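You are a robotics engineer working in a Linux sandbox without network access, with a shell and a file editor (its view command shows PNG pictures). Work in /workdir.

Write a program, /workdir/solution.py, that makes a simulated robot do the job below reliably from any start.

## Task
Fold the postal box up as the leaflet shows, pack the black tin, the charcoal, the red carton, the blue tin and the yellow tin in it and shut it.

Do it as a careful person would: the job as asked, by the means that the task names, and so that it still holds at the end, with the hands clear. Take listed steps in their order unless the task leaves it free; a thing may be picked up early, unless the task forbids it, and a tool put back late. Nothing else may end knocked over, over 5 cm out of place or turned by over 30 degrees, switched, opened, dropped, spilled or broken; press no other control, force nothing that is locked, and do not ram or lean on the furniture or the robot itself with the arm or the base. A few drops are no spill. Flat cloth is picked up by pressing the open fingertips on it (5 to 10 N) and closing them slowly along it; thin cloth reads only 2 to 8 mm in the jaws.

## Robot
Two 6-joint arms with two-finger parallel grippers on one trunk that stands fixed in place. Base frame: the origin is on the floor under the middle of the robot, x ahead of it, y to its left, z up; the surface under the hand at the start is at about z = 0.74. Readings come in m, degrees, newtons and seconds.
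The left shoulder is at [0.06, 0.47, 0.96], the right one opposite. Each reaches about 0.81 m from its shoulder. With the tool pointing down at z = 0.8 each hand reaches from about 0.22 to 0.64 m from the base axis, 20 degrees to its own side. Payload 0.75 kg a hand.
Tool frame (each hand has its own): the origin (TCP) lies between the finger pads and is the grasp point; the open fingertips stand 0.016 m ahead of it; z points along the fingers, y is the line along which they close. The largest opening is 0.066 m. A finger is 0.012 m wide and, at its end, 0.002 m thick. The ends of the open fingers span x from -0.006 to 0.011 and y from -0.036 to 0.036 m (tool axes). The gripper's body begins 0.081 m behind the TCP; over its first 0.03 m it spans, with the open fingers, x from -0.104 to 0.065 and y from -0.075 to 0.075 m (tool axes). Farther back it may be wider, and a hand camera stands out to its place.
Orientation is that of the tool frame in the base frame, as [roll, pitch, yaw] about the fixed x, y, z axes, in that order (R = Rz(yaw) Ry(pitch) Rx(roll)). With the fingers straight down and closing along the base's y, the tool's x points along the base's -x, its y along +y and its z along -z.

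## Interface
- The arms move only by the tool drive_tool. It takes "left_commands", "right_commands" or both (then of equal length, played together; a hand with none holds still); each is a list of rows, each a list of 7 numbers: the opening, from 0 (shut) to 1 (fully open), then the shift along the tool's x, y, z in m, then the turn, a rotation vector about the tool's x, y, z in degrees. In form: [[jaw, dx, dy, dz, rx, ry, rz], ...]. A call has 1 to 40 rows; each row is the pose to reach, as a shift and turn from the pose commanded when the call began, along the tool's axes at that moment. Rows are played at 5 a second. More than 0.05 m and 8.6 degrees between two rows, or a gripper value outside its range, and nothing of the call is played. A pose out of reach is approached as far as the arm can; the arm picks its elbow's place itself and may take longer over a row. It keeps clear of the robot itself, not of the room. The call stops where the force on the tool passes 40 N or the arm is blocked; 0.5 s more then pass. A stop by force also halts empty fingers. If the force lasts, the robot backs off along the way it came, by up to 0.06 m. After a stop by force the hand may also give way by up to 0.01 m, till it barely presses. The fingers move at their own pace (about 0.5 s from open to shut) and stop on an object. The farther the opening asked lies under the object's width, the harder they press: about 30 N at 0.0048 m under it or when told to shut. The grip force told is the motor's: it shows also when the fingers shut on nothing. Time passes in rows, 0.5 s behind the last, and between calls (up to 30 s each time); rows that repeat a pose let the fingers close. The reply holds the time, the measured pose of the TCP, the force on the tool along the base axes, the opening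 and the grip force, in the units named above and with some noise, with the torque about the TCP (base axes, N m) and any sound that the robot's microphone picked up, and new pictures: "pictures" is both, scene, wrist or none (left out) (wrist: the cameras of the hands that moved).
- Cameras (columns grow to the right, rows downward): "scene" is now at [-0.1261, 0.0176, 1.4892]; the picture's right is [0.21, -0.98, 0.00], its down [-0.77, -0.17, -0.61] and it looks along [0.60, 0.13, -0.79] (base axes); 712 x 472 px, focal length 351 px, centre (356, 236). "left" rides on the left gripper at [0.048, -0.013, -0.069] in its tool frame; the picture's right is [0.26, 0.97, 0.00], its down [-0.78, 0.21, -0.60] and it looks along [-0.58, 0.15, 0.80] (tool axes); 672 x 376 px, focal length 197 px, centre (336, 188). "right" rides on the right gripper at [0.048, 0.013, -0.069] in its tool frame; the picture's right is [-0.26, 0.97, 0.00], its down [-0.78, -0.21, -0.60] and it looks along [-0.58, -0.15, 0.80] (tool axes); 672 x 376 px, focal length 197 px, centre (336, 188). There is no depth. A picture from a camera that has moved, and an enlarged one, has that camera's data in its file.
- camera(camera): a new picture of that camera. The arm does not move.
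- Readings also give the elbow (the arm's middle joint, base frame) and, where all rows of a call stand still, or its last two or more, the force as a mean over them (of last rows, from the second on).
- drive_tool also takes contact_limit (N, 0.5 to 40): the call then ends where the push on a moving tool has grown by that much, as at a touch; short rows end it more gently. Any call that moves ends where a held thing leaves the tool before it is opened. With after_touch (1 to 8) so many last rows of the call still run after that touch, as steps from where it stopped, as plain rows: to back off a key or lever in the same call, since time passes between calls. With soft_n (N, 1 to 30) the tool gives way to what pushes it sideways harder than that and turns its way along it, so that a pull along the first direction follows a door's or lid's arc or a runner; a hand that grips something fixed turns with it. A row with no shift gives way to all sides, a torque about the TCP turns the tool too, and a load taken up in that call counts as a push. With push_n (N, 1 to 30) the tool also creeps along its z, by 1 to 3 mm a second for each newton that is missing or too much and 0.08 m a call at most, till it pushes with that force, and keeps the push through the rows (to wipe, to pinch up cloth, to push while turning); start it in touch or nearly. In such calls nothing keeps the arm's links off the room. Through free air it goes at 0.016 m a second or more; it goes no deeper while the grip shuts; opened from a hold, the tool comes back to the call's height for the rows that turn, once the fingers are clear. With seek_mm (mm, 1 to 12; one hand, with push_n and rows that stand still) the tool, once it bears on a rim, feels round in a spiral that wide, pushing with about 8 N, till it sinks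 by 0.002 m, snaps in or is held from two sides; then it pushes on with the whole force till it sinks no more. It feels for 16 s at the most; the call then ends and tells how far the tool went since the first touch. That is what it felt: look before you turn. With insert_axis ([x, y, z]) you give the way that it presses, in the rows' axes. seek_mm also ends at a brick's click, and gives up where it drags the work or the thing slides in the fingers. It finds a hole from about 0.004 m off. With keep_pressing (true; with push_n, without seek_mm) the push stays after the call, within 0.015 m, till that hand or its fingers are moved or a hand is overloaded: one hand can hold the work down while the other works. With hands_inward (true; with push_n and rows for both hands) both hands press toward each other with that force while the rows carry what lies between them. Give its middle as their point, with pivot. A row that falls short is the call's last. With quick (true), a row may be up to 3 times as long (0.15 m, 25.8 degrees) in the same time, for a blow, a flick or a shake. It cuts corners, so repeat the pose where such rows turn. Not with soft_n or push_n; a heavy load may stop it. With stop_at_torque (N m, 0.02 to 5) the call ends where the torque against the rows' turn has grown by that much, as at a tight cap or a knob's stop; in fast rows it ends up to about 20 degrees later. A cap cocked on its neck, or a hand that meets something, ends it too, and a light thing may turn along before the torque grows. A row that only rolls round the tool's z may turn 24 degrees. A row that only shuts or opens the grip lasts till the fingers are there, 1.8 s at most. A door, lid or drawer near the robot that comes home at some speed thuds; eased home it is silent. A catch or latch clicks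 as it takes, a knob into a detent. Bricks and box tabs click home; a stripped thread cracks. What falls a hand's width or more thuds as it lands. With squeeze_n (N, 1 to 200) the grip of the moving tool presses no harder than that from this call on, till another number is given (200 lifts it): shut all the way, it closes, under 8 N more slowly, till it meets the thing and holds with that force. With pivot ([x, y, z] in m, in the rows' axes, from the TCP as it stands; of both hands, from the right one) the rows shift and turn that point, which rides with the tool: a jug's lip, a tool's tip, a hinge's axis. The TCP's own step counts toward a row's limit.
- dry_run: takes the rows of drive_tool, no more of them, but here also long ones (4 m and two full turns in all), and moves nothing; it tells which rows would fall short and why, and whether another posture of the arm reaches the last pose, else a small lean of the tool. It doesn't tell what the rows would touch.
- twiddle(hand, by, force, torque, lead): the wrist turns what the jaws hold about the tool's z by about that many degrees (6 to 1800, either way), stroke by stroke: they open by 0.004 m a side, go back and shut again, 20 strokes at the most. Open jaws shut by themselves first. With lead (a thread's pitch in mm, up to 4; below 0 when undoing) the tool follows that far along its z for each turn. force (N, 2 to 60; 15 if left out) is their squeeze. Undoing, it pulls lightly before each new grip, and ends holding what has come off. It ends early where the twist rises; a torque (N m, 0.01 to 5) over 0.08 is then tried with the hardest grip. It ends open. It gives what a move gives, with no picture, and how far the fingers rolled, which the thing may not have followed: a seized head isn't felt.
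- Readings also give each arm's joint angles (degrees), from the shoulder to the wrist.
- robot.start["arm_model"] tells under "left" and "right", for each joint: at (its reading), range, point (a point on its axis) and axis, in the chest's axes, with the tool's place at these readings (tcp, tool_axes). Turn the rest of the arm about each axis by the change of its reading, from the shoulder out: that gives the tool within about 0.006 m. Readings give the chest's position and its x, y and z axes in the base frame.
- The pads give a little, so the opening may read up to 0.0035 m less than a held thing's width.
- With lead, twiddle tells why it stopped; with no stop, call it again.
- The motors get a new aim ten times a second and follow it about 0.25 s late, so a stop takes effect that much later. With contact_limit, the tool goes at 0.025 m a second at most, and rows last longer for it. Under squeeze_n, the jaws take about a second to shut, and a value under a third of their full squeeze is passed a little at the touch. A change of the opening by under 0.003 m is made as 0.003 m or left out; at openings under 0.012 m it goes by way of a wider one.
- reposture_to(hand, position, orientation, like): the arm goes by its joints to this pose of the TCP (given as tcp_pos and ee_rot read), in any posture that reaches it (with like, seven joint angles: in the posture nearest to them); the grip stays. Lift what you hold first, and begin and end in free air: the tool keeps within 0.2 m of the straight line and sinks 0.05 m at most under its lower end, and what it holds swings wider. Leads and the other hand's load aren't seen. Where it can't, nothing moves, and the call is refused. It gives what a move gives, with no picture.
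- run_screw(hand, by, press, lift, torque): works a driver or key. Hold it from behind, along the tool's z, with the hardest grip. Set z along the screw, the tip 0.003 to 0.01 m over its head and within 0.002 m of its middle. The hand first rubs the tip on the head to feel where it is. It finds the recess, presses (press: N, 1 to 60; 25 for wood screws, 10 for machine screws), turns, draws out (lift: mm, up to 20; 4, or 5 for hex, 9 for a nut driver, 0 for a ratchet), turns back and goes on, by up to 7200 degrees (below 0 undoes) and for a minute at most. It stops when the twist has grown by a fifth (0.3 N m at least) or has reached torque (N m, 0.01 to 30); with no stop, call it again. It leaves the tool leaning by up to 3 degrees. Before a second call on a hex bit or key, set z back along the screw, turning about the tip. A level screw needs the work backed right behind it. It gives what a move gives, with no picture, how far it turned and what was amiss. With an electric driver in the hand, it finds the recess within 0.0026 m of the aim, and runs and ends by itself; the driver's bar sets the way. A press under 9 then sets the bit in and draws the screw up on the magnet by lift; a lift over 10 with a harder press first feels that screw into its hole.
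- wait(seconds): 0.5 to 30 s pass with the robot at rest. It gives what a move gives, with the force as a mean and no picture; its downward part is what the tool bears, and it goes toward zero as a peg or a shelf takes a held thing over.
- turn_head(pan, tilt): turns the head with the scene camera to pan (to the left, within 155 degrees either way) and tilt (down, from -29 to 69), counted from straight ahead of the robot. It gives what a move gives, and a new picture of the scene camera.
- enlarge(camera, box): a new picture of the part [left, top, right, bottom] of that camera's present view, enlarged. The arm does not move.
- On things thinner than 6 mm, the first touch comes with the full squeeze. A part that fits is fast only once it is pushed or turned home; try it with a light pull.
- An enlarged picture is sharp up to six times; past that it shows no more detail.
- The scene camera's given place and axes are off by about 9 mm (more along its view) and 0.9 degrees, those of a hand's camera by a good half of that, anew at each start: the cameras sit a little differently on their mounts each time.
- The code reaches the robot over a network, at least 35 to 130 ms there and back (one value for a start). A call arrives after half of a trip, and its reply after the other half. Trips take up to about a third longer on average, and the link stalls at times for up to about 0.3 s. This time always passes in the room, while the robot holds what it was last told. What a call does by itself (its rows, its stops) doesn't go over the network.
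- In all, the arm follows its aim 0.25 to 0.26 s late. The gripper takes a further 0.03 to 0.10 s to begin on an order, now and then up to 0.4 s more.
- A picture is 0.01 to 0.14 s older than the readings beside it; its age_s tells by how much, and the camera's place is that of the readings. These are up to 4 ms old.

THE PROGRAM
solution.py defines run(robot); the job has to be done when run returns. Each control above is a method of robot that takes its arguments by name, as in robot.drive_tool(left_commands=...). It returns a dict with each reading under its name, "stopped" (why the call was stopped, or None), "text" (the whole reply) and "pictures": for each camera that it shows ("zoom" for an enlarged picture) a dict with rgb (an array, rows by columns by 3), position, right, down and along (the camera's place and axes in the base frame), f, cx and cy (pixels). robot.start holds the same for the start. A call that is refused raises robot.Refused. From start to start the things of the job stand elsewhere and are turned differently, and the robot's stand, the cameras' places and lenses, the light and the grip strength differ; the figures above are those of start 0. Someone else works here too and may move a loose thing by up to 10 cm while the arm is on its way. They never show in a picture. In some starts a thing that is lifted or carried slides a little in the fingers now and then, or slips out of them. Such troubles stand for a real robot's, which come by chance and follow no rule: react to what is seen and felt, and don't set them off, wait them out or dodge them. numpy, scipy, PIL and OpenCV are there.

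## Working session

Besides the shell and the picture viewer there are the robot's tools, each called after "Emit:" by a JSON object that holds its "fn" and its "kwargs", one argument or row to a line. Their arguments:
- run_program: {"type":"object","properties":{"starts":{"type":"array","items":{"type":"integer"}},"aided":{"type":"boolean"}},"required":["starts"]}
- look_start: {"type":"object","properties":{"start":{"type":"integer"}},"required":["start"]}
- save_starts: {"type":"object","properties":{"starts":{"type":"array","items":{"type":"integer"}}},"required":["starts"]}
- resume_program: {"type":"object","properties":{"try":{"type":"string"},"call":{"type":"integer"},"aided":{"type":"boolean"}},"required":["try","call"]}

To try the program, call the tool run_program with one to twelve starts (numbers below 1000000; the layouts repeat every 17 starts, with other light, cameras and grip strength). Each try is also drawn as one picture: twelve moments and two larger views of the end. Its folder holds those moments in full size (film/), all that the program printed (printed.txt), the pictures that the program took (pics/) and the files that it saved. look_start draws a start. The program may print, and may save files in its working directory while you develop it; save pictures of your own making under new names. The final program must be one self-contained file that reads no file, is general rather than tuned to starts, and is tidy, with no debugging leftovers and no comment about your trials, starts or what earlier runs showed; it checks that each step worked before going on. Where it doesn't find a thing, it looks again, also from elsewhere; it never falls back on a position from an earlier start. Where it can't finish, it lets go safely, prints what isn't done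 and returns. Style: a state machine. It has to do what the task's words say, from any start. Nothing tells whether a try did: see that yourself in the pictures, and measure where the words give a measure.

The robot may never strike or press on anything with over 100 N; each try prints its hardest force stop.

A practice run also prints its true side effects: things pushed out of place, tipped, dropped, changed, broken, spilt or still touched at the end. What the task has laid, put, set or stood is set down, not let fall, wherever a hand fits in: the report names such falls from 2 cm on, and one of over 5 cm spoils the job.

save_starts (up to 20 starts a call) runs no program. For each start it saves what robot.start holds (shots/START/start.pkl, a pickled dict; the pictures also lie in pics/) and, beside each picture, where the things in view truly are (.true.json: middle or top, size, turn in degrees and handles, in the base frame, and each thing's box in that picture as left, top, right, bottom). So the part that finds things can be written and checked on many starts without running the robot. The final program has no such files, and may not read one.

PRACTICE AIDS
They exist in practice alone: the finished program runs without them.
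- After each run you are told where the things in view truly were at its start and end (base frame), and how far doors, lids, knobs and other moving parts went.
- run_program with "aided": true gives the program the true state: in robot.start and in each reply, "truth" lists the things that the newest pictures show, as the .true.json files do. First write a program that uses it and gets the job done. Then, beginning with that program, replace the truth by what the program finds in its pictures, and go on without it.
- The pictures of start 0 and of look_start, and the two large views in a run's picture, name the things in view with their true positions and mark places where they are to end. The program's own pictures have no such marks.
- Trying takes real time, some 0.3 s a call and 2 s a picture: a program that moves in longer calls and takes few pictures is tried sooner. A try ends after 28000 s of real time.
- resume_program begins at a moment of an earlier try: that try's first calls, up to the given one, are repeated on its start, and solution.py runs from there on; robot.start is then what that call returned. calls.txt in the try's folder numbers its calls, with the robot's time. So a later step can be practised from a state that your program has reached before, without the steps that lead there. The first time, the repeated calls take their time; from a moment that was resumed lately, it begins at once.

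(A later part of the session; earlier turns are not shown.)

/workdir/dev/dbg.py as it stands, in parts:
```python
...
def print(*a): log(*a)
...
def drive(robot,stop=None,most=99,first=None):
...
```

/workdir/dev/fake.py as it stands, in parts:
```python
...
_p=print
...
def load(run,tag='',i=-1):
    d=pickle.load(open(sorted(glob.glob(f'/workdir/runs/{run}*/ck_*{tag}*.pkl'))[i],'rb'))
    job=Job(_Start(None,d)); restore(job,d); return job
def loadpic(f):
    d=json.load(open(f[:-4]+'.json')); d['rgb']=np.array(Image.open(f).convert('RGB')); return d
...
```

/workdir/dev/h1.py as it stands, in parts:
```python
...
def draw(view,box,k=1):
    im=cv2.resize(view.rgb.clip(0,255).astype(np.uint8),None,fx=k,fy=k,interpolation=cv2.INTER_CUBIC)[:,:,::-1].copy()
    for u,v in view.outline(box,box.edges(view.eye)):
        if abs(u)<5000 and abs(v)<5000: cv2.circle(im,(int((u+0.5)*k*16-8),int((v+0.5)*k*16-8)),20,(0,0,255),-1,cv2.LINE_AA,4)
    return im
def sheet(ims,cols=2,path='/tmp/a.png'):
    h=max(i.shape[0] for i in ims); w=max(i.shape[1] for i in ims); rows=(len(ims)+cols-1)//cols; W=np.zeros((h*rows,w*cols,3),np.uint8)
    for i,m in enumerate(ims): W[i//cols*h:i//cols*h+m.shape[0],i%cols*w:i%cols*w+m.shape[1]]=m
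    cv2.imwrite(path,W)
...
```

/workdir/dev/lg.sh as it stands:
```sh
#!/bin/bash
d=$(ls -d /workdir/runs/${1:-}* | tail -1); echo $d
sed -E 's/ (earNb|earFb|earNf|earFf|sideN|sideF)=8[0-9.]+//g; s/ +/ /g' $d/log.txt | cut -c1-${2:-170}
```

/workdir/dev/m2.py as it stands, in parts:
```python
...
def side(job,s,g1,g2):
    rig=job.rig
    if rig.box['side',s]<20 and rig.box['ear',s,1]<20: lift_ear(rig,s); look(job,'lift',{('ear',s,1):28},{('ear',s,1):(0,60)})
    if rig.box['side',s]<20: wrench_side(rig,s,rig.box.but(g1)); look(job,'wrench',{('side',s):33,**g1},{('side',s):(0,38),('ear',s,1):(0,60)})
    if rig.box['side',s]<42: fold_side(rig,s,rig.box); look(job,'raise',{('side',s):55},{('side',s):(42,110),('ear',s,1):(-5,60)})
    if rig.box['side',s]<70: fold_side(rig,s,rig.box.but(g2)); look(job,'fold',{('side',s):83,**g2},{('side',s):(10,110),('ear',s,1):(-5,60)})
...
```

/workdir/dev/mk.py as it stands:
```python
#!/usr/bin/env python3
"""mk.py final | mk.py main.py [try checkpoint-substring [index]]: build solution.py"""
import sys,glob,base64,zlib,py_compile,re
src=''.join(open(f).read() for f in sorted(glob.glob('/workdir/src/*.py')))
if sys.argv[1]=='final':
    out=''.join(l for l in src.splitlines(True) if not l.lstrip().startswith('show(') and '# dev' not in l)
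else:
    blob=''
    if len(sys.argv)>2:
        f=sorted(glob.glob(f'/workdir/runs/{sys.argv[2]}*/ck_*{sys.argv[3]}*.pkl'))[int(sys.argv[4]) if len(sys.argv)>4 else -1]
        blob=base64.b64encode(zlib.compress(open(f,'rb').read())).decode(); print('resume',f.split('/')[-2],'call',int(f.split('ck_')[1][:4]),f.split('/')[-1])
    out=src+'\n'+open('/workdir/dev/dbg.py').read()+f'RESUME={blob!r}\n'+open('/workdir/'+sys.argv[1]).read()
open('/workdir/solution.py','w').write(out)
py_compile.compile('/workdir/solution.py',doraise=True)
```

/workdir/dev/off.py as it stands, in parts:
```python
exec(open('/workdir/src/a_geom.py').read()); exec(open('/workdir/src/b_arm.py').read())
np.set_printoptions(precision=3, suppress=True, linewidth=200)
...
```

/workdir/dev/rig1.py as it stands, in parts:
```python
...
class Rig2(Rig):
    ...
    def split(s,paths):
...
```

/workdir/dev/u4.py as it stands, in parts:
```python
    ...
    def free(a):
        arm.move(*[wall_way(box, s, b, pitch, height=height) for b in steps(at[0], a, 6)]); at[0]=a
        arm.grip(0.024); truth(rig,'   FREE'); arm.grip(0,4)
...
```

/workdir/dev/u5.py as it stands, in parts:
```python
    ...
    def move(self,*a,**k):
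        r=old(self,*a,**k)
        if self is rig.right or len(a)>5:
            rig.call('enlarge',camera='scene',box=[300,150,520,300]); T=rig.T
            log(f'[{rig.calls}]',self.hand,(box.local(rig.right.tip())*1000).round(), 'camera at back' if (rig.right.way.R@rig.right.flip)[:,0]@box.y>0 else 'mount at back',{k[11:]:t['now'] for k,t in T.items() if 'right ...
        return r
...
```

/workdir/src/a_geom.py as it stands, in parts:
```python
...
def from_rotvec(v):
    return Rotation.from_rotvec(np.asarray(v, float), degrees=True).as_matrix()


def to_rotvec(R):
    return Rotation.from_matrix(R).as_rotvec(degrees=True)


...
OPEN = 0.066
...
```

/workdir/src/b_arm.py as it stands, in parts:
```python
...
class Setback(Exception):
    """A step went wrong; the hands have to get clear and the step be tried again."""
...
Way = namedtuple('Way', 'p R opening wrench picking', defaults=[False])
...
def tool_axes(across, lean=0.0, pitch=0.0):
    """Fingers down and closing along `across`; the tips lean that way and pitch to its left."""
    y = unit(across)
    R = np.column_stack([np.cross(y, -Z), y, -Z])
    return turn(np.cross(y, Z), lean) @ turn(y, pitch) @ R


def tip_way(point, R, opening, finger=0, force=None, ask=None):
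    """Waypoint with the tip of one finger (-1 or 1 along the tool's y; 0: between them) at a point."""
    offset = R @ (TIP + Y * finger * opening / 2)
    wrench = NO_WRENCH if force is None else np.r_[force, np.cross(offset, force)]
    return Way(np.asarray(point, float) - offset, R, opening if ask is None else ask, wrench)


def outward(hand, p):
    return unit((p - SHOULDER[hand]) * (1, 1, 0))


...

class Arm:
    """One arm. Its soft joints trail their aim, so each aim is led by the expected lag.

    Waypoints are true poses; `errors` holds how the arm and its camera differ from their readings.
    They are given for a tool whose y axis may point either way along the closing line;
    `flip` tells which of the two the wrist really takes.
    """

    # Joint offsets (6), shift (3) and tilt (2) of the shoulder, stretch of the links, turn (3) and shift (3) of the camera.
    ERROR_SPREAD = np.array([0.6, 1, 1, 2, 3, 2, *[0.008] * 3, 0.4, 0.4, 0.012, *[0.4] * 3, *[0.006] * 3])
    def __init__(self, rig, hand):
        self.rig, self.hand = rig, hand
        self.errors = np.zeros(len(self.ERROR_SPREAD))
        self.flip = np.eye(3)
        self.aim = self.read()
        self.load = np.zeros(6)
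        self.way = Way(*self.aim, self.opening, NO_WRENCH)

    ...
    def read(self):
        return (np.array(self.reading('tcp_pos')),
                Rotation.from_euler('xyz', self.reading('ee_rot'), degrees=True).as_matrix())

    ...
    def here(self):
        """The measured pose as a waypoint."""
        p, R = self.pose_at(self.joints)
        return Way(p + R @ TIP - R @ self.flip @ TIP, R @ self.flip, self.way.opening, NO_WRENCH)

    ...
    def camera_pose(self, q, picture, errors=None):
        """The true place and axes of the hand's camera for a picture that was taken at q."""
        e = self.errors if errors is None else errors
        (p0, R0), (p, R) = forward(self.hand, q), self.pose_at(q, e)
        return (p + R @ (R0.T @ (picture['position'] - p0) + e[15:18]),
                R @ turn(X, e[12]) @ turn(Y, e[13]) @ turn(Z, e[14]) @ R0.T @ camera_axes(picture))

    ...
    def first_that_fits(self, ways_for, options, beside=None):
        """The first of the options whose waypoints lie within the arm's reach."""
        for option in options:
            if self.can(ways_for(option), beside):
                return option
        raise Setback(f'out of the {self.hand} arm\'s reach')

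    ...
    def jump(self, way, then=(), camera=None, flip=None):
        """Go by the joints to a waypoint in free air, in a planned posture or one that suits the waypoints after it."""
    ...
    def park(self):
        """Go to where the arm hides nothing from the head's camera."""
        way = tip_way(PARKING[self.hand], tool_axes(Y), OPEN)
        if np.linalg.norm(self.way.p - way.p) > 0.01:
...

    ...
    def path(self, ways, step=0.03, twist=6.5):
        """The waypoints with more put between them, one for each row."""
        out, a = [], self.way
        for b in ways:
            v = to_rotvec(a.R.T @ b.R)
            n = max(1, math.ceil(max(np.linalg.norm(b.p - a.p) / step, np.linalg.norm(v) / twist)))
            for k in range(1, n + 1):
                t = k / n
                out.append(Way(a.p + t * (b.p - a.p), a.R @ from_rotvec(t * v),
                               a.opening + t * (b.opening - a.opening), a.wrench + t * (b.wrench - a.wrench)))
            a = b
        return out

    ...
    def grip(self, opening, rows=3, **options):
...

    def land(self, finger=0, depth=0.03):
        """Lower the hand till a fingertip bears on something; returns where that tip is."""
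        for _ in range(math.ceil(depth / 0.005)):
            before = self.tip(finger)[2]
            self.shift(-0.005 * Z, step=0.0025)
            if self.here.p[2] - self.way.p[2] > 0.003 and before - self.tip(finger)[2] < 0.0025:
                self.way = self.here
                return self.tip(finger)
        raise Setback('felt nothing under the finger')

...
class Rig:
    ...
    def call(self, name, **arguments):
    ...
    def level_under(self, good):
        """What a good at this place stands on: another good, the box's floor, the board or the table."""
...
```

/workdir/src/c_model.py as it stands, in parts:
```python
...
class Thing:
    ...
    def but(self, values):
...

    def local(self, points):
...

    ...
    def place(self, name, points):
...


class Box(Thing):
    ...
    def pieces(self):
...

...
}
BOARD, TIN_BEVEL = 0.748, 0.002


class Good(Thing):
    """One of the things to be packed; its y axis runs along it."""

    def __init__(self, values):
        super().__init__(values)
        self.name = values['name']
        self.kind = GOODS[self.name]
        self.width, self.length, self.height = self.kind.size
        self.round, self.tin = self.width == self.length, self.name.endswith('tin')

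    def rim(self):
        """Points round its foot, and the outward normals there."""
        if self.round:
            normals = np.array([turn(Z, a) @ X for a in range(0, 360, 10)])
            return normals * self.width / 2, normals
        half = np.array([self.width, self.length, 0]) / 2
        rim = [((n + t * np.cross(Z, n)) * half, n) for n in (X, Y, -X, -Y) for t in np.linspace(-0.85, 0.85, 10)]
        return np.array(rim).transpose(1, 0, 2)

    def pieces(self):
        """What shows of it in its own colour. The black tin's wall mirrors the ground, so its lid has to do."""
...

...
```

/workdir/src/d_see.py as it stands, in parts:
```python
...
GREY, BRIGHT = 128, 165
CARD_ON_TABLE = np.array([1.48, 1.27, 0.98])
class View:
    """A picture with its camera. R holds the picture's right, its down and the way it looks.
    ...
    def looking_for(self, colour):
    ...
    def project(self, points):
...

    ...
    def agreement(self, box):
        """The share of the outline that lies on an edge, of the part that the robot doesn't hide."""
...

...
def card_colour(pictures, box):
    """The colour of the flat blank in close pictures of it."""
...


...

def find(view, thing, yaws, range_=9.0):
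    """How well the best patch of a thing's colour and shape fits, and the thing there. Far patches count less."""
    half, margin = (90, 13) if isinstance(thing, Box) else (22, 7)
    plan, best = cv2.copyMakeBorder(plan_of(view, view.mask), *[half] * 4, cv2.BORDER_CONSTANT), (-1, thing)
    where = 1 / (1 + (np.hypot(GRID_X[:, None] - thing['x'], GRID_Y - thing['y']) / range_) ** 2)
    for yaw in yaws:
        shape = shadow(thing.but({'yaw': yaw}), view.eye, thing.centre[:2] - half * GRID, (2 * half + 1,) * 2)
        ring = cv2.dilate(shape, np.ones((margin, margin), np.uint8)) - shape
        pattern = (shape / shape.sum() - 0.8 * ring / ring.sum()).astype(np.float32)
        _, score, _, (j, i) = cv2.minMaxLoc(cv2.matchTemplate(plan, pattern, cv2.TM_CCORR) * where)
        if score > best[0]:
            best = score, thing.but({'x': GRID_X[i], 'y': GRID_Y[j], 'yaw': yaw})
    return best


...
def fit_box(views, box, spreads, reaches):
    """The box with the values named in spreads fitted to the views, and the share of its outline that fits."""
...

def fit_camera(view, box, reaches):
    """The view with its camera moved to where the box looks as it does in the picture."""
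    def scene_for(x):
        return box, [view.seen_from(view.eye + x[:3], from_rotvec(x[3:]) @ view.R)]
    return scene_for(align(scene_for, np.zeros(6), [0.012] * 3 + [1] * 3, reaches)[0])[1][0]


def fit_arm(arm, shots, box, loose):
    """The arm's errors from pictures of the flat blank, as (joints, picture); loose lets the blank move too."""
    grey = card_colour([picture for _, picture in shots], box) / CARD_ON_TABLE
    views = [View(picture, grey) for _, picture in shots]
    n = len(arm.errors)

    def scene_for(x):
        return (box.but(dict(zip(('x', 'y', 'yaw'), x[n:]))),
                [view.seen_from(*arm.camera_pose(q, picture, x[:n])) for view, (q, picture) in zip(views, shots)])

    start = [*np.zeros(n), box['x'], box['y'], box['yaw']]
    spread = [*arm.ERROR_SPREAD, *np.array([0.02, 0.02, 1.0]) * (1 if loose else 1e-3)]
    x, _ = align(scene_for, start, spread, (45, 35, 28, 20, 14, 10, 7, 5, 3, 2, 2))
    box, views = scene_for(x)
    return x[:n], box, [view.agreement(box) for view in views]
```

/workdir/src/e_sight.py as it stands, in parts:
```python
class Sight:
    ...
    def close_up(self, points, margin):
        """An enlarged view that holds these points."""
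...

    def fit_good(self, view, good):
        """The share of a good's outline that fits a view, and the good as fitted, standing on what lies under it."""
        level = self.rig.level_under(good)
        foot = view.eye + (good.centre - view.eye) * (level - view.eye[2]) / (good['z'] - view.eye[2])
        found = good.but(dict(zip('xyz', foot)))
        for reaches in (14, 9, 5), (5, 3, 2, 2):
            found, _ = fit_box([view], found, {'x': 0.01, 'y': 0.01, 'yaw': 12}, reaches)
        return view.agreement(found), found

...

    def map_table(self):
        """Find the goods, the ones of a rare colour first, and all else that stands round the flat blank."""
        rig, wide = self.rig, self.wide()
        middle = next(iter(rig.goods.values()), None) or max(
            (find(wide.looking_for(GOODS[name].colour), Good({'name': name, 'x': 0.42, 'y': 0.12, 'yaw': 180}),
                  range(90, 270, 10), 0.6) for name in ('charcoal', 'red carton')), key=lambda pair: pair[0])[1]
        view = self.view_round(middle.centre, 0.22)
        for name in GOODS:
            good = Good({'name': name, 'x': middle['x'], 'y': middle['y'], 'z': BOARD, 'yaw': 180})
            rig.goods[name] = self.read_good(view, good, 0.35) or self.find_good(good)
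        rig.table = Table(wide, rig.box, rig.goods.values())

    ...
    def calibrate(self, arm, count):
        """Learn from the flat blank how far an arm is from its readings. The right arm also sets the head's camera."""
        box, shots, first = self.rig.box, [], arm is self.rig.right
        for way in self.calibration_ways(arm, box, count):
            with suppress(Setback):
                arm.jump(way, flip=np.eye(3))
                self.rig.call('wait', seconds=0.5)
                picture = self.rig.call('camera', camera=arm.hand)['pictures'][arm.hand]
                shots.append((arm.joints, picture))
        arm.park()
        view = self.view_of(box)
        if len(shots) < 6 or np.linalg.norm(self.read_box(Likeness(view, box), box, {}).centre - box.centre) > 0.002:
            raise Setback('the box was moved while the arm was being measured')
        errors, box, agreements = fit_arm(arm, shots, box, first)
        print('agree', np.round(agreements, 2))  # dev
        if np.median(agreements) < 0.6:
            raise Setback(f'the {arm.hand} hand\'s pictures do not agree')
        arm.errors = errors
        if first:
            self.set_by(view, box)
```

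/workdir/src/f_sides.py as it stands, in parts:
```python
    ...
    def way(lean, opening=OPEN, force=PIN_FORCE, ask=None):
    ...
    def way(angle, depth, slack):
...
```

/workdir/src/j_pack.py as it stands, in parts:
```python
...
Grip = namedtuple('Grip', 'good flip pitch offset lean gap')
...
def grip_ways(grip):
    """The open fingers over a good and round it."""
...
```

```bash
cd /workdir && cat > dev/w1.py <<'E'
SHOTS=[]
_show=show
def show(arm,tag='',T=True):
    _show(arm,tag,T)
    if tag in('above','down','over'):
        p=arm.rig.call('camera',camera='left')['pictures']['left']
        SHOTS.append(dict(tag=tag,pic=p,pose=arm.camera_pose(arm.joints,p),here=tuple(arm.here),take=CURP[0],put=CURP[1],way=tuple(arm.way),flip=arm.flip)); pickle.dump(SHOTS,open('shots.pkl','wb'))
CURP=[0,0]
_pack=pack_good
def pack_good(rig,take,put):
    CURP[:]=[(g.good.values,*g[1:]) for g in (take,put)]
    arm=rig.left; above,low=grip_ways(take); arm.move(arm.way._replace(opening=low.opening), above, above, step=0.02); show(arm,'above')
    _pack(rig,take,put)
def run(robot): drive(robot,stop='shut the lid',most=4)
E
grep -n 'pack the black' runs/085_start34/log.txt; ls runs/085_start34/ck_* | tail -9; python3 dev/mk.py dev/w1.py 085_start34 decide -7
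```

```text
122:[440] == move_box pack the black tin
131:[457] == pack pack the black tin
runs/085_start34/ck_0430_decide.pkl
runs/085_start34/ck_0435_decide.pkl
runs/085_start34/ck_0452_decide.pkl
runs/085_start34/ck_0471_decide.pkl
runs/085_start34/ck_0490_decide.pkl
runs/085_start34/ck_0509_decide.pkl
runs/085_start34/ck_0528_decide.pkl
runs/085_start34/ck_0547_decide.pkl
runs/085_start34/ck_0569_decide.pkl
resume 085_start34 call 452 ck_0452_decide.pkl
```

Emit:
{"fn": "resume_program", "kwargs": {
  "try": "085_start34",
  "call": 452,
  "aided": true
}}

```text
start 34: the program ran to its end; ended at 1032 s after 160 calls; force stops 0; side effects: none; picture: runs/086_start34/film.png
truly, at the start (base frame, m): postal box middle [0.397, -0.122, 0.741], turned 153.0 degrees; black tin middle [0.518, 0.158, 0.758], turned -79.0 degrees; postal box inside top [0.397, -0.123, 0.743], turned 153.0 degrees; charcoal middle [0.443, 0.153, 0.758], turned -87.0 degrees; red carton middle [0.378, 0.149, 0.757], turned -93.0 degrees; blue tin middle [0.311, 0.18, 0.758], turned -86.0 degrees; yellow tin middle [0.286, 0.108, 0.758], turned -86.0 degrees; postal box right side middle [0.289, -0.068, 0.741], turned to 0.0 degrees (shut 90.0, open 0.0); order board middle [0.398, 0.15, 0.744], turned -86.0 degrees; picture ledge middle [0.455, 0.272, 0.748], turned 0.0 degrees; postal box right back ear middle [0.243, -0.162, 0.741], turned to 0.0 degrees (shut 90.0, open 0.0); postal box right front ear middle [0.338, 0.028, 0.741], turned to -0.0 degrees (shut 90.0, open 0.0); top rail middle [0.3, 0.35, 0.746], turned -90.0 degrees; easel upright middle [0.456, 0.363, 0.749], turned -90.0 degrees; postal box back wall middle [0.35, -0.216, 0.741],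 turned to -0.0 degrees (shut 90.0, open 0.0); postal box front wall middle [0.445, -0.027, 0.741], turned to -0.0 degrees (shut 90.0, open 0.0)
truly, at the end (base frame, m): postal box middle [0.363, -0.052, 0.741], turned -172.0 degrees; black tin middle [0.369, -0.093, 0.753], turned -83.0 degrees; postal box inside top [0.363, -0.054, 0.743], turned -172.0 degrees; charcoal middle [0.42, -0.066, 0.758], turned 98.0 degrees; red carton middle [0.312, -0.088, 0.752], turned -82.0 degrees; blue tin middle [0.365, -0.013, 0.753], turned -78.0 degrees; yellow tin middle [0.312, -0.019, 0.753], turned -79.0 degrees; ledge peg middle [0.284, 0.49, 0.747], turned -90.0 degrees; wing nut middle [0.285, 0.542, 0.749], turned -90.0 degrees; folded yellow painting shirt middle [0.41, -0.625, 0.771], turned -89.0 degrees; top rail middle [0.3, 0.35, 0.746], turned -90.0 degrees; folded yellow painting shirt middle [0.42, -0.621, 0.75], turned -91.0 degrees; wing nut middle [0.285, 0.608, 0.749], turned -90.0 degrees; easel foot middle [0.45, 0.42, 0.766], turned -90.0 degrees; weighted easel sole middle [0.435, 0.575, 0.754], turned -90.0 degrees; easel upright middle [0.456, 0.363, 0.749], turned -90.0 degrees
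truly, parts that move: postal box right side turns from 90 (shut) to 0 (open) degrees: 0 at the start, -0.2 to 153.7 on the way, 90.4 at the end; postal box right back ear turns from 90 (shut) to 0 (open) degrees: 0 at the start, -48.9 to 151.7 on the way, 89.4 at the end; postal box right front ear turns from 90 (shut) to 0 (open) degrees: -0 at the start, -48.3 to 144.5 on the way, 89.6 at the end; postal box back wall turns from 90 (shut) to 0 (open) degrees: -0 at the start, -0.7 to 42.5 on the way, 34.1 at the end; postal box front wall turns from 90 (shut) to 0 (open) degrees: -0 at the start, -1.9 to 90.5 on the way, 89.4 at the end; postal box lid flap turns from 90 (shut) to 0 (open) degrees: 0 at the start, -26.9 to 117.9 on the way, 69.1 at the end; postal box left lid wing turns from 90 (shut) to 0 (open) degrees: 0 at the start, -0.5 to 154.1 on the way, 91.2 at the end; postal box lid turns from 90 (shut) to 0 (open) degrees: -0 at the start, -0.4 to 29.5 on the way, 11 at the end
halted shut the lid
calls 612 t=1031 last: shut the lid; again: {'press the tabs home': 2, 'bring the box to the goods': 8, 'pack the charcoal': 3, 'setbacks': 2, ('see', 'charcoal'): 2}
   pack pack the charcoal: a hand fell short of its path
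   pack pack the charcoal: the charcoal is not where it was
```

```bash
cd /workdir && bash dev/lg.sh 086 190 | grep -vE 'carton \[|blue tin \[|yellow tin \[' | sed -n 8,62p; cat > dev/w2.py <<'E'
exec(open('/workdir/dev/h1.py').read())
S=pickle.load(open(glob.glob(f'/workdir/runs/{sys.argv[1]}*/shots.pkl')[0],'rb')); ims=[]
for s in S:
    if s['tag'] not in sys.argv[2].split(','): continue
    v=View(s['pic'],GREY,*s['pose']); g=Good(s['take'][0])
    if s['tag']=='over':
        put=Grip(Good(s['put'][0]),*s['put'][1:]); g=put.good; d=s['here'][0]-grip_ways(put)[1].p; g=g.but(dict(zip('xyz',g.centre+d)))
    ims.append(cv2.resize(draw(v,g),None,fx=0.7,fy=0.7,interpolation=cv2.INTER_AREA))
sheet(ims,3)
E
python3 dev/w2.py 086 above,over
```

```text
 above l err [ 0.1 -0.8 -0.3] [0. 0.1 0.1] F [-9.8, 6.6, 2.1] w 0.066 0.0
 down l err [-0.2 0.6 -0.5] [-0.1 0.1 0.3] F [0.4, 0.2, 3.0] w 0.066 0.0
 gripped l err [-0.8 0.8 -0.7] [ 0.2 0.1 -0.7] F [-4.3, 2.6, 2.2] w 0.0452 33.5
 over l err [ 0.3 1.1 -2.5] [0.5 0.4 0.1] F [-10.0, 16.5, -0.3] w 0.0452 32.8
 set l err [-0.5 -1.4 1.6] [-0.2 0.1 -0. ] F [-3.6, 6.3, 3.8] w 0.0452 32.8
[475] survey t=890.3 true [0.363, -0.052] -172, est [ 0.356 -0.058] -172.8, back=/37, sideN=/92
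 black tin in box [-2. 39. 3.] yaw -0 err [ -5.2 -3.8 -10. ] -0 tilt 0
 fits charcoal [0.64 0.82]
 charcoal [0.437 0.147 0.748] yaw -177 err [ -6.3 -7.2 -10. ] 0 tilt 0
[480] == pack pack the charcoal
 fits charcoal [0.44 0.52 0.04 0.04]
 above l err [-1.4 -0.3 -2.1] [ 0.2 0.4 -0.2] F [-12.1, 14.2, 0.3] w 0.05 0.1
 down l err [ 1. -0.9 -3.4] [-0. -0.2 0.1] F [2.9, -3.4, 1.6] w 0.05 0.1
 gripped l err [-2.1 1.7 0.8] [0.2 0.2 0.1] F [12.4, -14.6, -4.3] w 0.0289 32.5
 [489] TEXT left hand out of reach, approached as far as the arm can: row 27 (row 27: joint 6 at its end (1 is at the shoulder); short by 0.002 m and 3.0 degrees)
 SETBACK a hand fell short of its path ['pack_good:2519', 'pack_good:1947', 'move:396', 'follow:502']
setback: a hand fell short of its path
[489] == recover 
 [492] TEXT left hand out of reach, approached as far as the arm can: row 1 (row 1: joint 6 at its end (1 is at the shoulder); short by 0.009 m and 3.0 degrees)
[503] survey t=922.3 true [0.363, -0.052] -172, est [ 0.356 -0.058] -172.8, wingN=/91
 black tin in box [-2. 39. 3.] yaw -0 err [ -5.2 -3.8 -10. ] -0 tilt 0
 fits charcoal [0. 0. 0. 0.]
 fits charcoal [0. 0.57 0.02 0. ]
 charcoal in box [-54. 10. 3.] yaw 16 err [ -2.4 -7. -15. ] -4 tilt 90
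[509] == pack pack the charcoal
 fits charcoal [0.31 0.31 0.31 0.31]
 SETBACK the charcoal is not where it was ['state:2475', 'pack:2359']
setback: the charcoal is not where it was
[511] == recover 
[515] survey t=932.0 true [0.363, -0.052] -172, est [ 0.357 -0.058] -172.8
 black tin in box [-2. 39. 3.] yaw -0 err [ -5.2 -3.8 -10. ] -0 tilt 0
 fits charcoal [0.37 0.37 0.37 0.37]
 charcoal in box [-54. 10. 3.] yaw 16 err [ -2.5 -6.9 -15. ] -4 tilt 90
[520] == pack pack the charcoal
 fits charcoal [0.31 0.31 0.31 0.31]
 above l err [ 0.3 1.5 -1.1] [ 0.2 0.2 -0.1] F [-7.5, 11.3, 2.3] w 0.0357 0.2
 down l err [ 1.1 -1.1 -1. ] [-0.1 0. -0.1] F [-2.6, 3.7, 2.7] w 0.0357 0.1
 gripped l err [ 0.6 -0.5 0.5] [-0. 0. -0.1] F [9.3, -11.5, -5.1] w 0.0187 33.2
 over l err [-1.7 2.4 -3.6] [0.2 0.3 0.3] F [-8.8, 14.0, 1.1] w 0.0187 32.9
 set l err [-1.4 0.4 0.6] [-0. 0.2 -0. ] F [-6.0, 9.3, 4.1] w 0.0187 33.0
[538] survey t=955.8 true [0.363, -0.052] -172, est [ 0.357 -0.058] -172.7, flap=/65, wingF=/91
 black tin in box [-2. 39. 3.] yaw -1 err [ -5.2 -3.9 -10. ] -0 tilt 0
 fits charcoal [0.59 0.63 0.05 0.05]
 charcoal in box [-57. 21. 3.] yaw -3 err [ -3.6 -5.9 -15. ] -4 tilt 90
[543] == pack pack the red carton
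 above l err [0.2 1. 0.8] [ 0.3 0. -0.1] F [-6.4, 6.0, 1.8] w 0.0459 0.1
 down l err [ 0.3 0.1 -1.1] [ 0.1 0. -0.2] F [2.3, -0.3, 3.2] w 0.0459 0.0
 gripped l err [ 0.7 -1.6 1.9] [-0.2 -0.2 0.4] F [5.9, -4.5, -3.8] w 0.0255 32.9
 over l err [-0.3 1.5 -3.7] [ 0.6 -0.1 -0.1] F [-9.3, 18.8, -0.1] w 0.0255 33.0
 set l err [-0.6 0.9 3.1] [0. 0.1 0.1] F [-9.3, 18.6, 9.1] w 0.0255 32.6
[561] survey t=981.2 true [0.363, -0.052] -172, est [ 0.357 -0.058] -172.7
 black tin in box [-2. 39. 3.] yaw -1 err [ -5.1 -4. -10. ] -0 tilt 0
 fits charcoal [0.63 0.48 0.49 0. ]
 charcoal in box [-57. 21. 3.] yaw -3 err [ -3.7 -6. -15. ] -4 tilt 90
 red carton in box [55. 28. 3.] yaw -0 err [-5.9 -5.1 -9. ] -1 tilt 0
```

View /tmp/a.png

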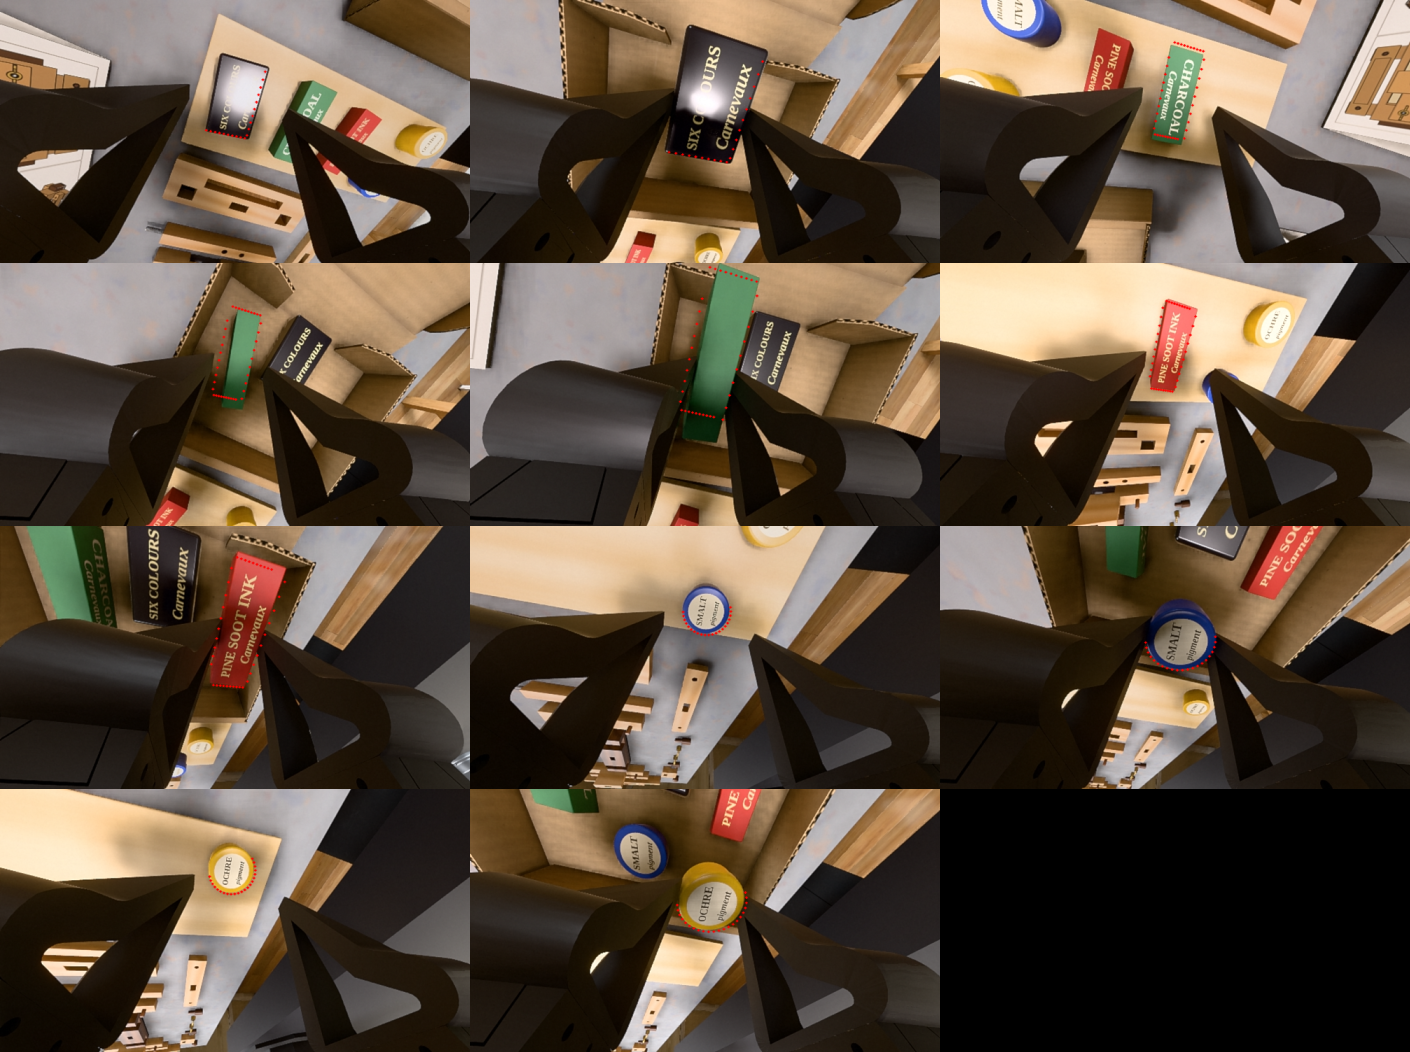

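```bash
cd /workdir && python3 - <<'E'
def sub(p,*pairs):
    s=open(p).read()
    for a,b in pairs:
        assert s.count(a)==1,(p,a,s.count(a)); s=s.replace(a,b)
    open(p,'w').write(s)
sub('src/b_arm.py',
("""class Arm:
""",'''def between(a, b, n):
    """Waypoints at n even steps from one (left out) to another."""
    v = to_rotvec(a.R.T @ b.R)
    return [a._replace(p=a.p + t * (b.p - a.p), R=a.R @ from_rotvec(t * v), wrench=a.wrench + t * (b.wrench - a.wrench),
                       opening=a.opening + t * (b.opening - a.opening)) for t in np.arange(1, n + 1) / n]


class Arm:
'''),
("""            v = to_rotvec(a.R.T @ b.R)
            n = max(1, math.ceil(max(np.linalg.norm(b.p - a.p) / step, np.linalg.norm(v) / twist)))
            for k in range(1, n + 1):
                t = k / n
                out.append(Way(a.p + t * (b.p - a.p), a.R @ from_rotvec(t * v),
                               a.opening + t * (b.opening - a.opening), a.wrench + t * (b.wrench - a.wrench)))
            a = b
""","""            rows = max(1, np.linalg.norm(b.p - a.p) / step, np.linalg.norm(to_rotvec(a.R.T @ b.R)) / twist)
            out += between(a, b, math.ceil(rows))
            a = b
"""),
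("        self.flip = np.eye(3)\n","        self.flip, self.grey = np.eye(3), GREY\n"),
("""    def land(self""",'''    def lower(self, way, **options):
        """Go down gently to a waypoint that should be free."""
        self.move(way, way, step=0.007, **options)
        if self.here.p[2] - way.p[2] > 0.0045:
            raise Setback(f'something is in the way under the {self.hand} hand')

    def land(self'''))
sub('src/c_model.py',
("""BOARD, TIN_BEVEL = 0.748, 0.002
""",'''BOARD, TIN_BEVEL = 0.748, 0.002


def black_or_glaring(r, g, b):
    return (g < 1.1 * r) & (b > 0.88 * g - 6)
'''),
("        self.width, self.length, self.height = self.kind.size\n","        self.width, self.length, self.height = self.kind.size[::-1] if values.get('fallen') else self.kind.size\n"),
('''    def rim(self):''','''    def postures(self):
        """A carton that has fallen may lie on its side."""
        return [self] if self.tin else [self.but({'fallen': fallen}) for fallen in (False, True)]

    def at(self, point):
        return self.but(dict(zip('xyz', point)))

    def rim(self):'''))
sub('src/d_see.py',
("range_=9.0","span=9.0"),("/ range_)","/ span)"),
("""    \"\"\"The arm's errors from pictures of the flat blank, as (joints, picture); loose lets the blank move too.\"\"\"
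    grey = card_colour([picture for _, picture in shots], box) / CARD_ON_TABLE
    views = [View(picture, grey) for _, picture in shots]
""","""    \"\"\"The arm's errors from pictures of the flat blank, as (joints, picture); loose lets the blank move too.\"\"\"
    views = [View(picture, arm.grey) for _, picture in shots]
"""))
s=open('src/e_sight.py').read()
a=s.index('    def fit_good'); b=s.index('    def map_table')
s=s[:a]+'''    def hand_view(self, arm):
        picture = self.rig.call('camera', camera=arm.hand)['pictures'][arm.hand]
        return View(picture, arm.grey, *arm.camera_pose(arm.joints, picture))

    def view_round(self, centre, span):
        return self.close_up(centre + span * np.array([X + Y, X - Y, -X + Y, -X - Y]), 0)

    def view_from_above(self, point):
        """What the left hand's camera sees of a place."""
        arm = self.rig.left
        ways = [tip_way(point + 0.13 * Z - d * outward(arm.hand, point), tool_axes(-X, 0, pitch), OPEN)
                for d in (0, 0.05, 0.1) for pitch in (20, 35)]
        arm.jump(arm.first_that_fits(lambda way: [way], ways))
        arm.grip(OPEN)
        view = self.hand_view(arm)
        arm.park()
        return view

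    def stand(self, view, good):
        """The good moved along the line of sight till it stands on what lies under it."""
        return good.at(view.eye + (good.centre - view.eye) * (self.rig.level_under(good) - view.eye[2]) / (good['z'] - view.eye[2]))

    def read_good(self, view, good, span):
        """How well the good fits a view, and the good as it fits best; `span` is how far off it is likely to be."""
        view = view.looking_for(good.kind.colour)
        rest, readings = copy.copy(view), [fit_good(view, self.stand(view, good))]
        rest.mask = view.mask.copy()
        for _ in range(3):
            if max(fit for fit, _ in readings) > 0.7:
                break
            score, patch = find(rest, good, [good['yaw']] if good.round else good['yaw'] + np.arange(-90, 90, 10), span)
            patch = self.stand(view, patch)
            readings += [(0.6 * score, patch), *(fit_good(view, posture) for posture in patch.postures())]
            cv2.fillConvexPoly(rest.mask, cv2.convexHull(view.project(patch.pieces()[0]).astype(np.int32)), 0)
        print('     fits', good.name, np.round([r[0] for r in readings], 2)) if len(readings) > 1 else None  # dev
        return max(readings, key=lambda reading: reading[0])

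    def find_good(self, good, view):
        """Look for a good in this view, then farther round where it was, then from above."""
        def readings():
            yield self.read_good(view, good, 0.3)
            for span in (0.2, 0.35):
                yield self.read_good(self.view_round(good.centre, span), good, 0.4)
            for point in (good.centre, self.rig.box.centre) if self.rig.left.errors.any() else ():
                with suppress(Setback):
                    yield self.read_good(self.view_from_above(point), good, 0.4)

        best = 0, good
        for reading in readings():
            best = max(best, reading, key=lambda reading: reading[0])
            if best[0] > 0.45:
                break
        if best[0] < 0.25:
            raise Setback(f'the {good.name} is not to be seen')
        self.rig.goods[good.name] = best[1]

    def find_goods(self):
        goods = list(self.rig.goods.values())
        view = self.close_up(np.array([good.centre + 0.08 * d for good in goods for d in (X + Y, -X - Y)]), 0)
        for good in goods:
            self.find_good(good, view)

    def offset_of(self, arm, good):
        """How far a good at the fingers is from where it is thought to be; None if it is not to be made out there."""
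        view = self.hand_view(arm).looking_for(black_or_glaring if good.name == 'black tin' else good.kind.colour)
        fit, found = fit_good(view, good)
        print('     at hand', round(fit, 2), (good.local(found.centre) * 1000).round(1), round(found['yaw'] - good['yaw']))  # dev
        return good.local(found.centre) if fit > 0.4 else None

'''+s[b:]
s=s.replace("""            good = Good({'name': name, 'x': middle['x'], 'y': middle['y'], 'z': BOARD, 'yaw': 180})
            rig.goods[name] = self.read_good(view, good, 0.35) or self.find_good(good)
""","""            self.find_good(Good({'name': name, 'x': middle['x'], 'y': middle['y'], 'z': BOARD, 'yaw': 180}), view)
""")
s=s.replace("""        errors, box, agreements = fit_arm""","""        arm.grey = card_colour([picture for _, picture in shots], box) / CARD_ON_TABLE
        errors, box, agreements = fit_arm""")
open('src/e_sight.py','w').write(s)
sub('src/d_see.py',("def fit_camera(",'''def fit_good(view, good):
    """The share of a good's outline that fits a view, and the good as fitted."""
    for reaches in (14, 9, 5), (5, 3, 2, 2):
        good, _ = fit_box([view], good, {'x': 0.01, 'y': 0.01, 'yaw': 12}, reaches)
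    return view.agreement(good), good


def fit_camera('''))
E
cat > dev/w3.py <<'E'
exec(open('/workdir/dev/h1.py').read())
S=pickle.load(open(glob.glob(f'/workdir/runs/{sys.argv[1]}*/shots.pkl')[0],'rb')); ims=[]
job=load('085_start34','decide',0); box=job.rig.box
pics=[loadpic(f) for f in sorted(glob.glob('/workdir/runs/085_start34/pics/*left.png'))[1:13]]
grey=card_colour(pics,box)/CARD_ON_TABLE; _p(grey)
for s in S:
    if s['tag'] not in sys.argv[2].split(','): continue
    v=View(s['pic'],grey,*s['pose']); g=Good(s['take'][0])
    if s['tag']=='over':
        put=Grip(Good(s['put'][0]),*s['put'][1:]); g=put.good; d=s['here'][0]-grip_ways(put)[1].p; g=g.at(g.centre+d)
    m=v.looking_for(black_or_glaring if g.name=='black tin' else g.kind.colour); out=[]
    for d in ((0,0),(0,.005),(0,-.005),(0,.01),(0,-.01),(0,.02),(0,-.02),(.01,0),(.02,.01)):
        h=g.at(g(*d)); fit,f=fit_good(m,h); out.append(f"{fit:.2f}({g.local(f.centre)[0]*1000:.0f},{g.local(f.centre)[1]*1000:.0f})")
    _p(s['tag'],g.name,' '.join(out))
    im=draw(v,fit_good(m,g)[1]); cv2.drawContours(im,cv2.findContours(m.mask.astype(np.uint8),cv2.RETR_LIST,cv2.CHAIN_APPROX_NONE)[0],-1,(255,255,0),1); ims.append(im[:280,180:500])
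sheet(ims,4)
E
python3 dev/w3.py 086 above,over
```

```text
[150.143 143.61  142.605]
above black tin 0.60(3,-1) 0.60(3,-1) 0.60(3,-1) 0.18(3,12) 0.20(3,-10) 0.08(3,20) 0.20(3,-20) 0.32(10,-1) 0.03(20,12)
over black tin 0.68(2,-1) 0.68(2,-1) 0.68(2,-1) 0.21(2,11) 0.26(2,-10) 0.20(2,20) 0.19(2,-20) 0.32(10,-1) 0.03(20,11)
above charcoal 0.67(-1,-3) 0.67(-1,-3) 0.67(-1,-3) 0.47(-1,11) 0.67(-1,-6) 0.39(-1,19) 0.42(-1,-22) 0.21(9,-3) 0.15(26,10)
above charcoal 0.38(1,-1) 0.38(1,-1) 0.38(1,-1) 0.20(-0,10) 0.22(1,-10) 0.18(-1,20) 0.19(2,-20) 0.37(11,0) 0.00(20,10)
over charcoal 0.32(-0,2) 0.32(-0,2) 0.15(-0,-5) 0.19(-1,10) 0.35(-0,-11) 0.18(-1,20) 0.14(-0,-20) 0.28(4,2) 0.00(20,10)
above red carton 0.88(1,2) 0.88(1,2) 0.88(1,2) 0.88(1,2) 0.42(1,-10) 0.33(1,22) 0.42(1,-23) 0.32(12,2) 0.12(16,10)
over red carton 0.53(-1,3) 0.53(-1,3) 0.55(-1,1) 0.34(-1,11) 0.34(-1,-9) 0.40(-1,23) 0.30(-1,-20) 0.28(14,4) 0.09(17,10)
above blue tin 0.81(-1,2) 0.81(-1,2) 0.81(-1,2) 0.81(-1,2) 0.11(-1,-10) 0.07(2,20) 0.00(0,-20) 0.08(10,1) 0.03(20,11)
over blue tin 0.79(0,1) 0.79(0,1) 0.79(0,1) 0.79(0,1) 0.04(1,-9) 0.06(1,20) 0.04(-0,-20) 0.10(10,2) 0.04(20,8)
above yellow tin 0.81(-2,1) 0.81(-2,1) 0.81(-2,1) 0.81(-2,1) 0.07(-1,-10) 0.04(-1,21) 0.04(-2,-21) 0.08(10,0) 0.04(20,11)
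over yellow tin 0.68(-2,1) 0.68(-2,1) 0.68(-2,1) 0.68(-2,1) 0.15(-1,-9) 0.04(-1,20) 0.00(-1,-21) 0.15(8,2) 0.01(20,12)
```

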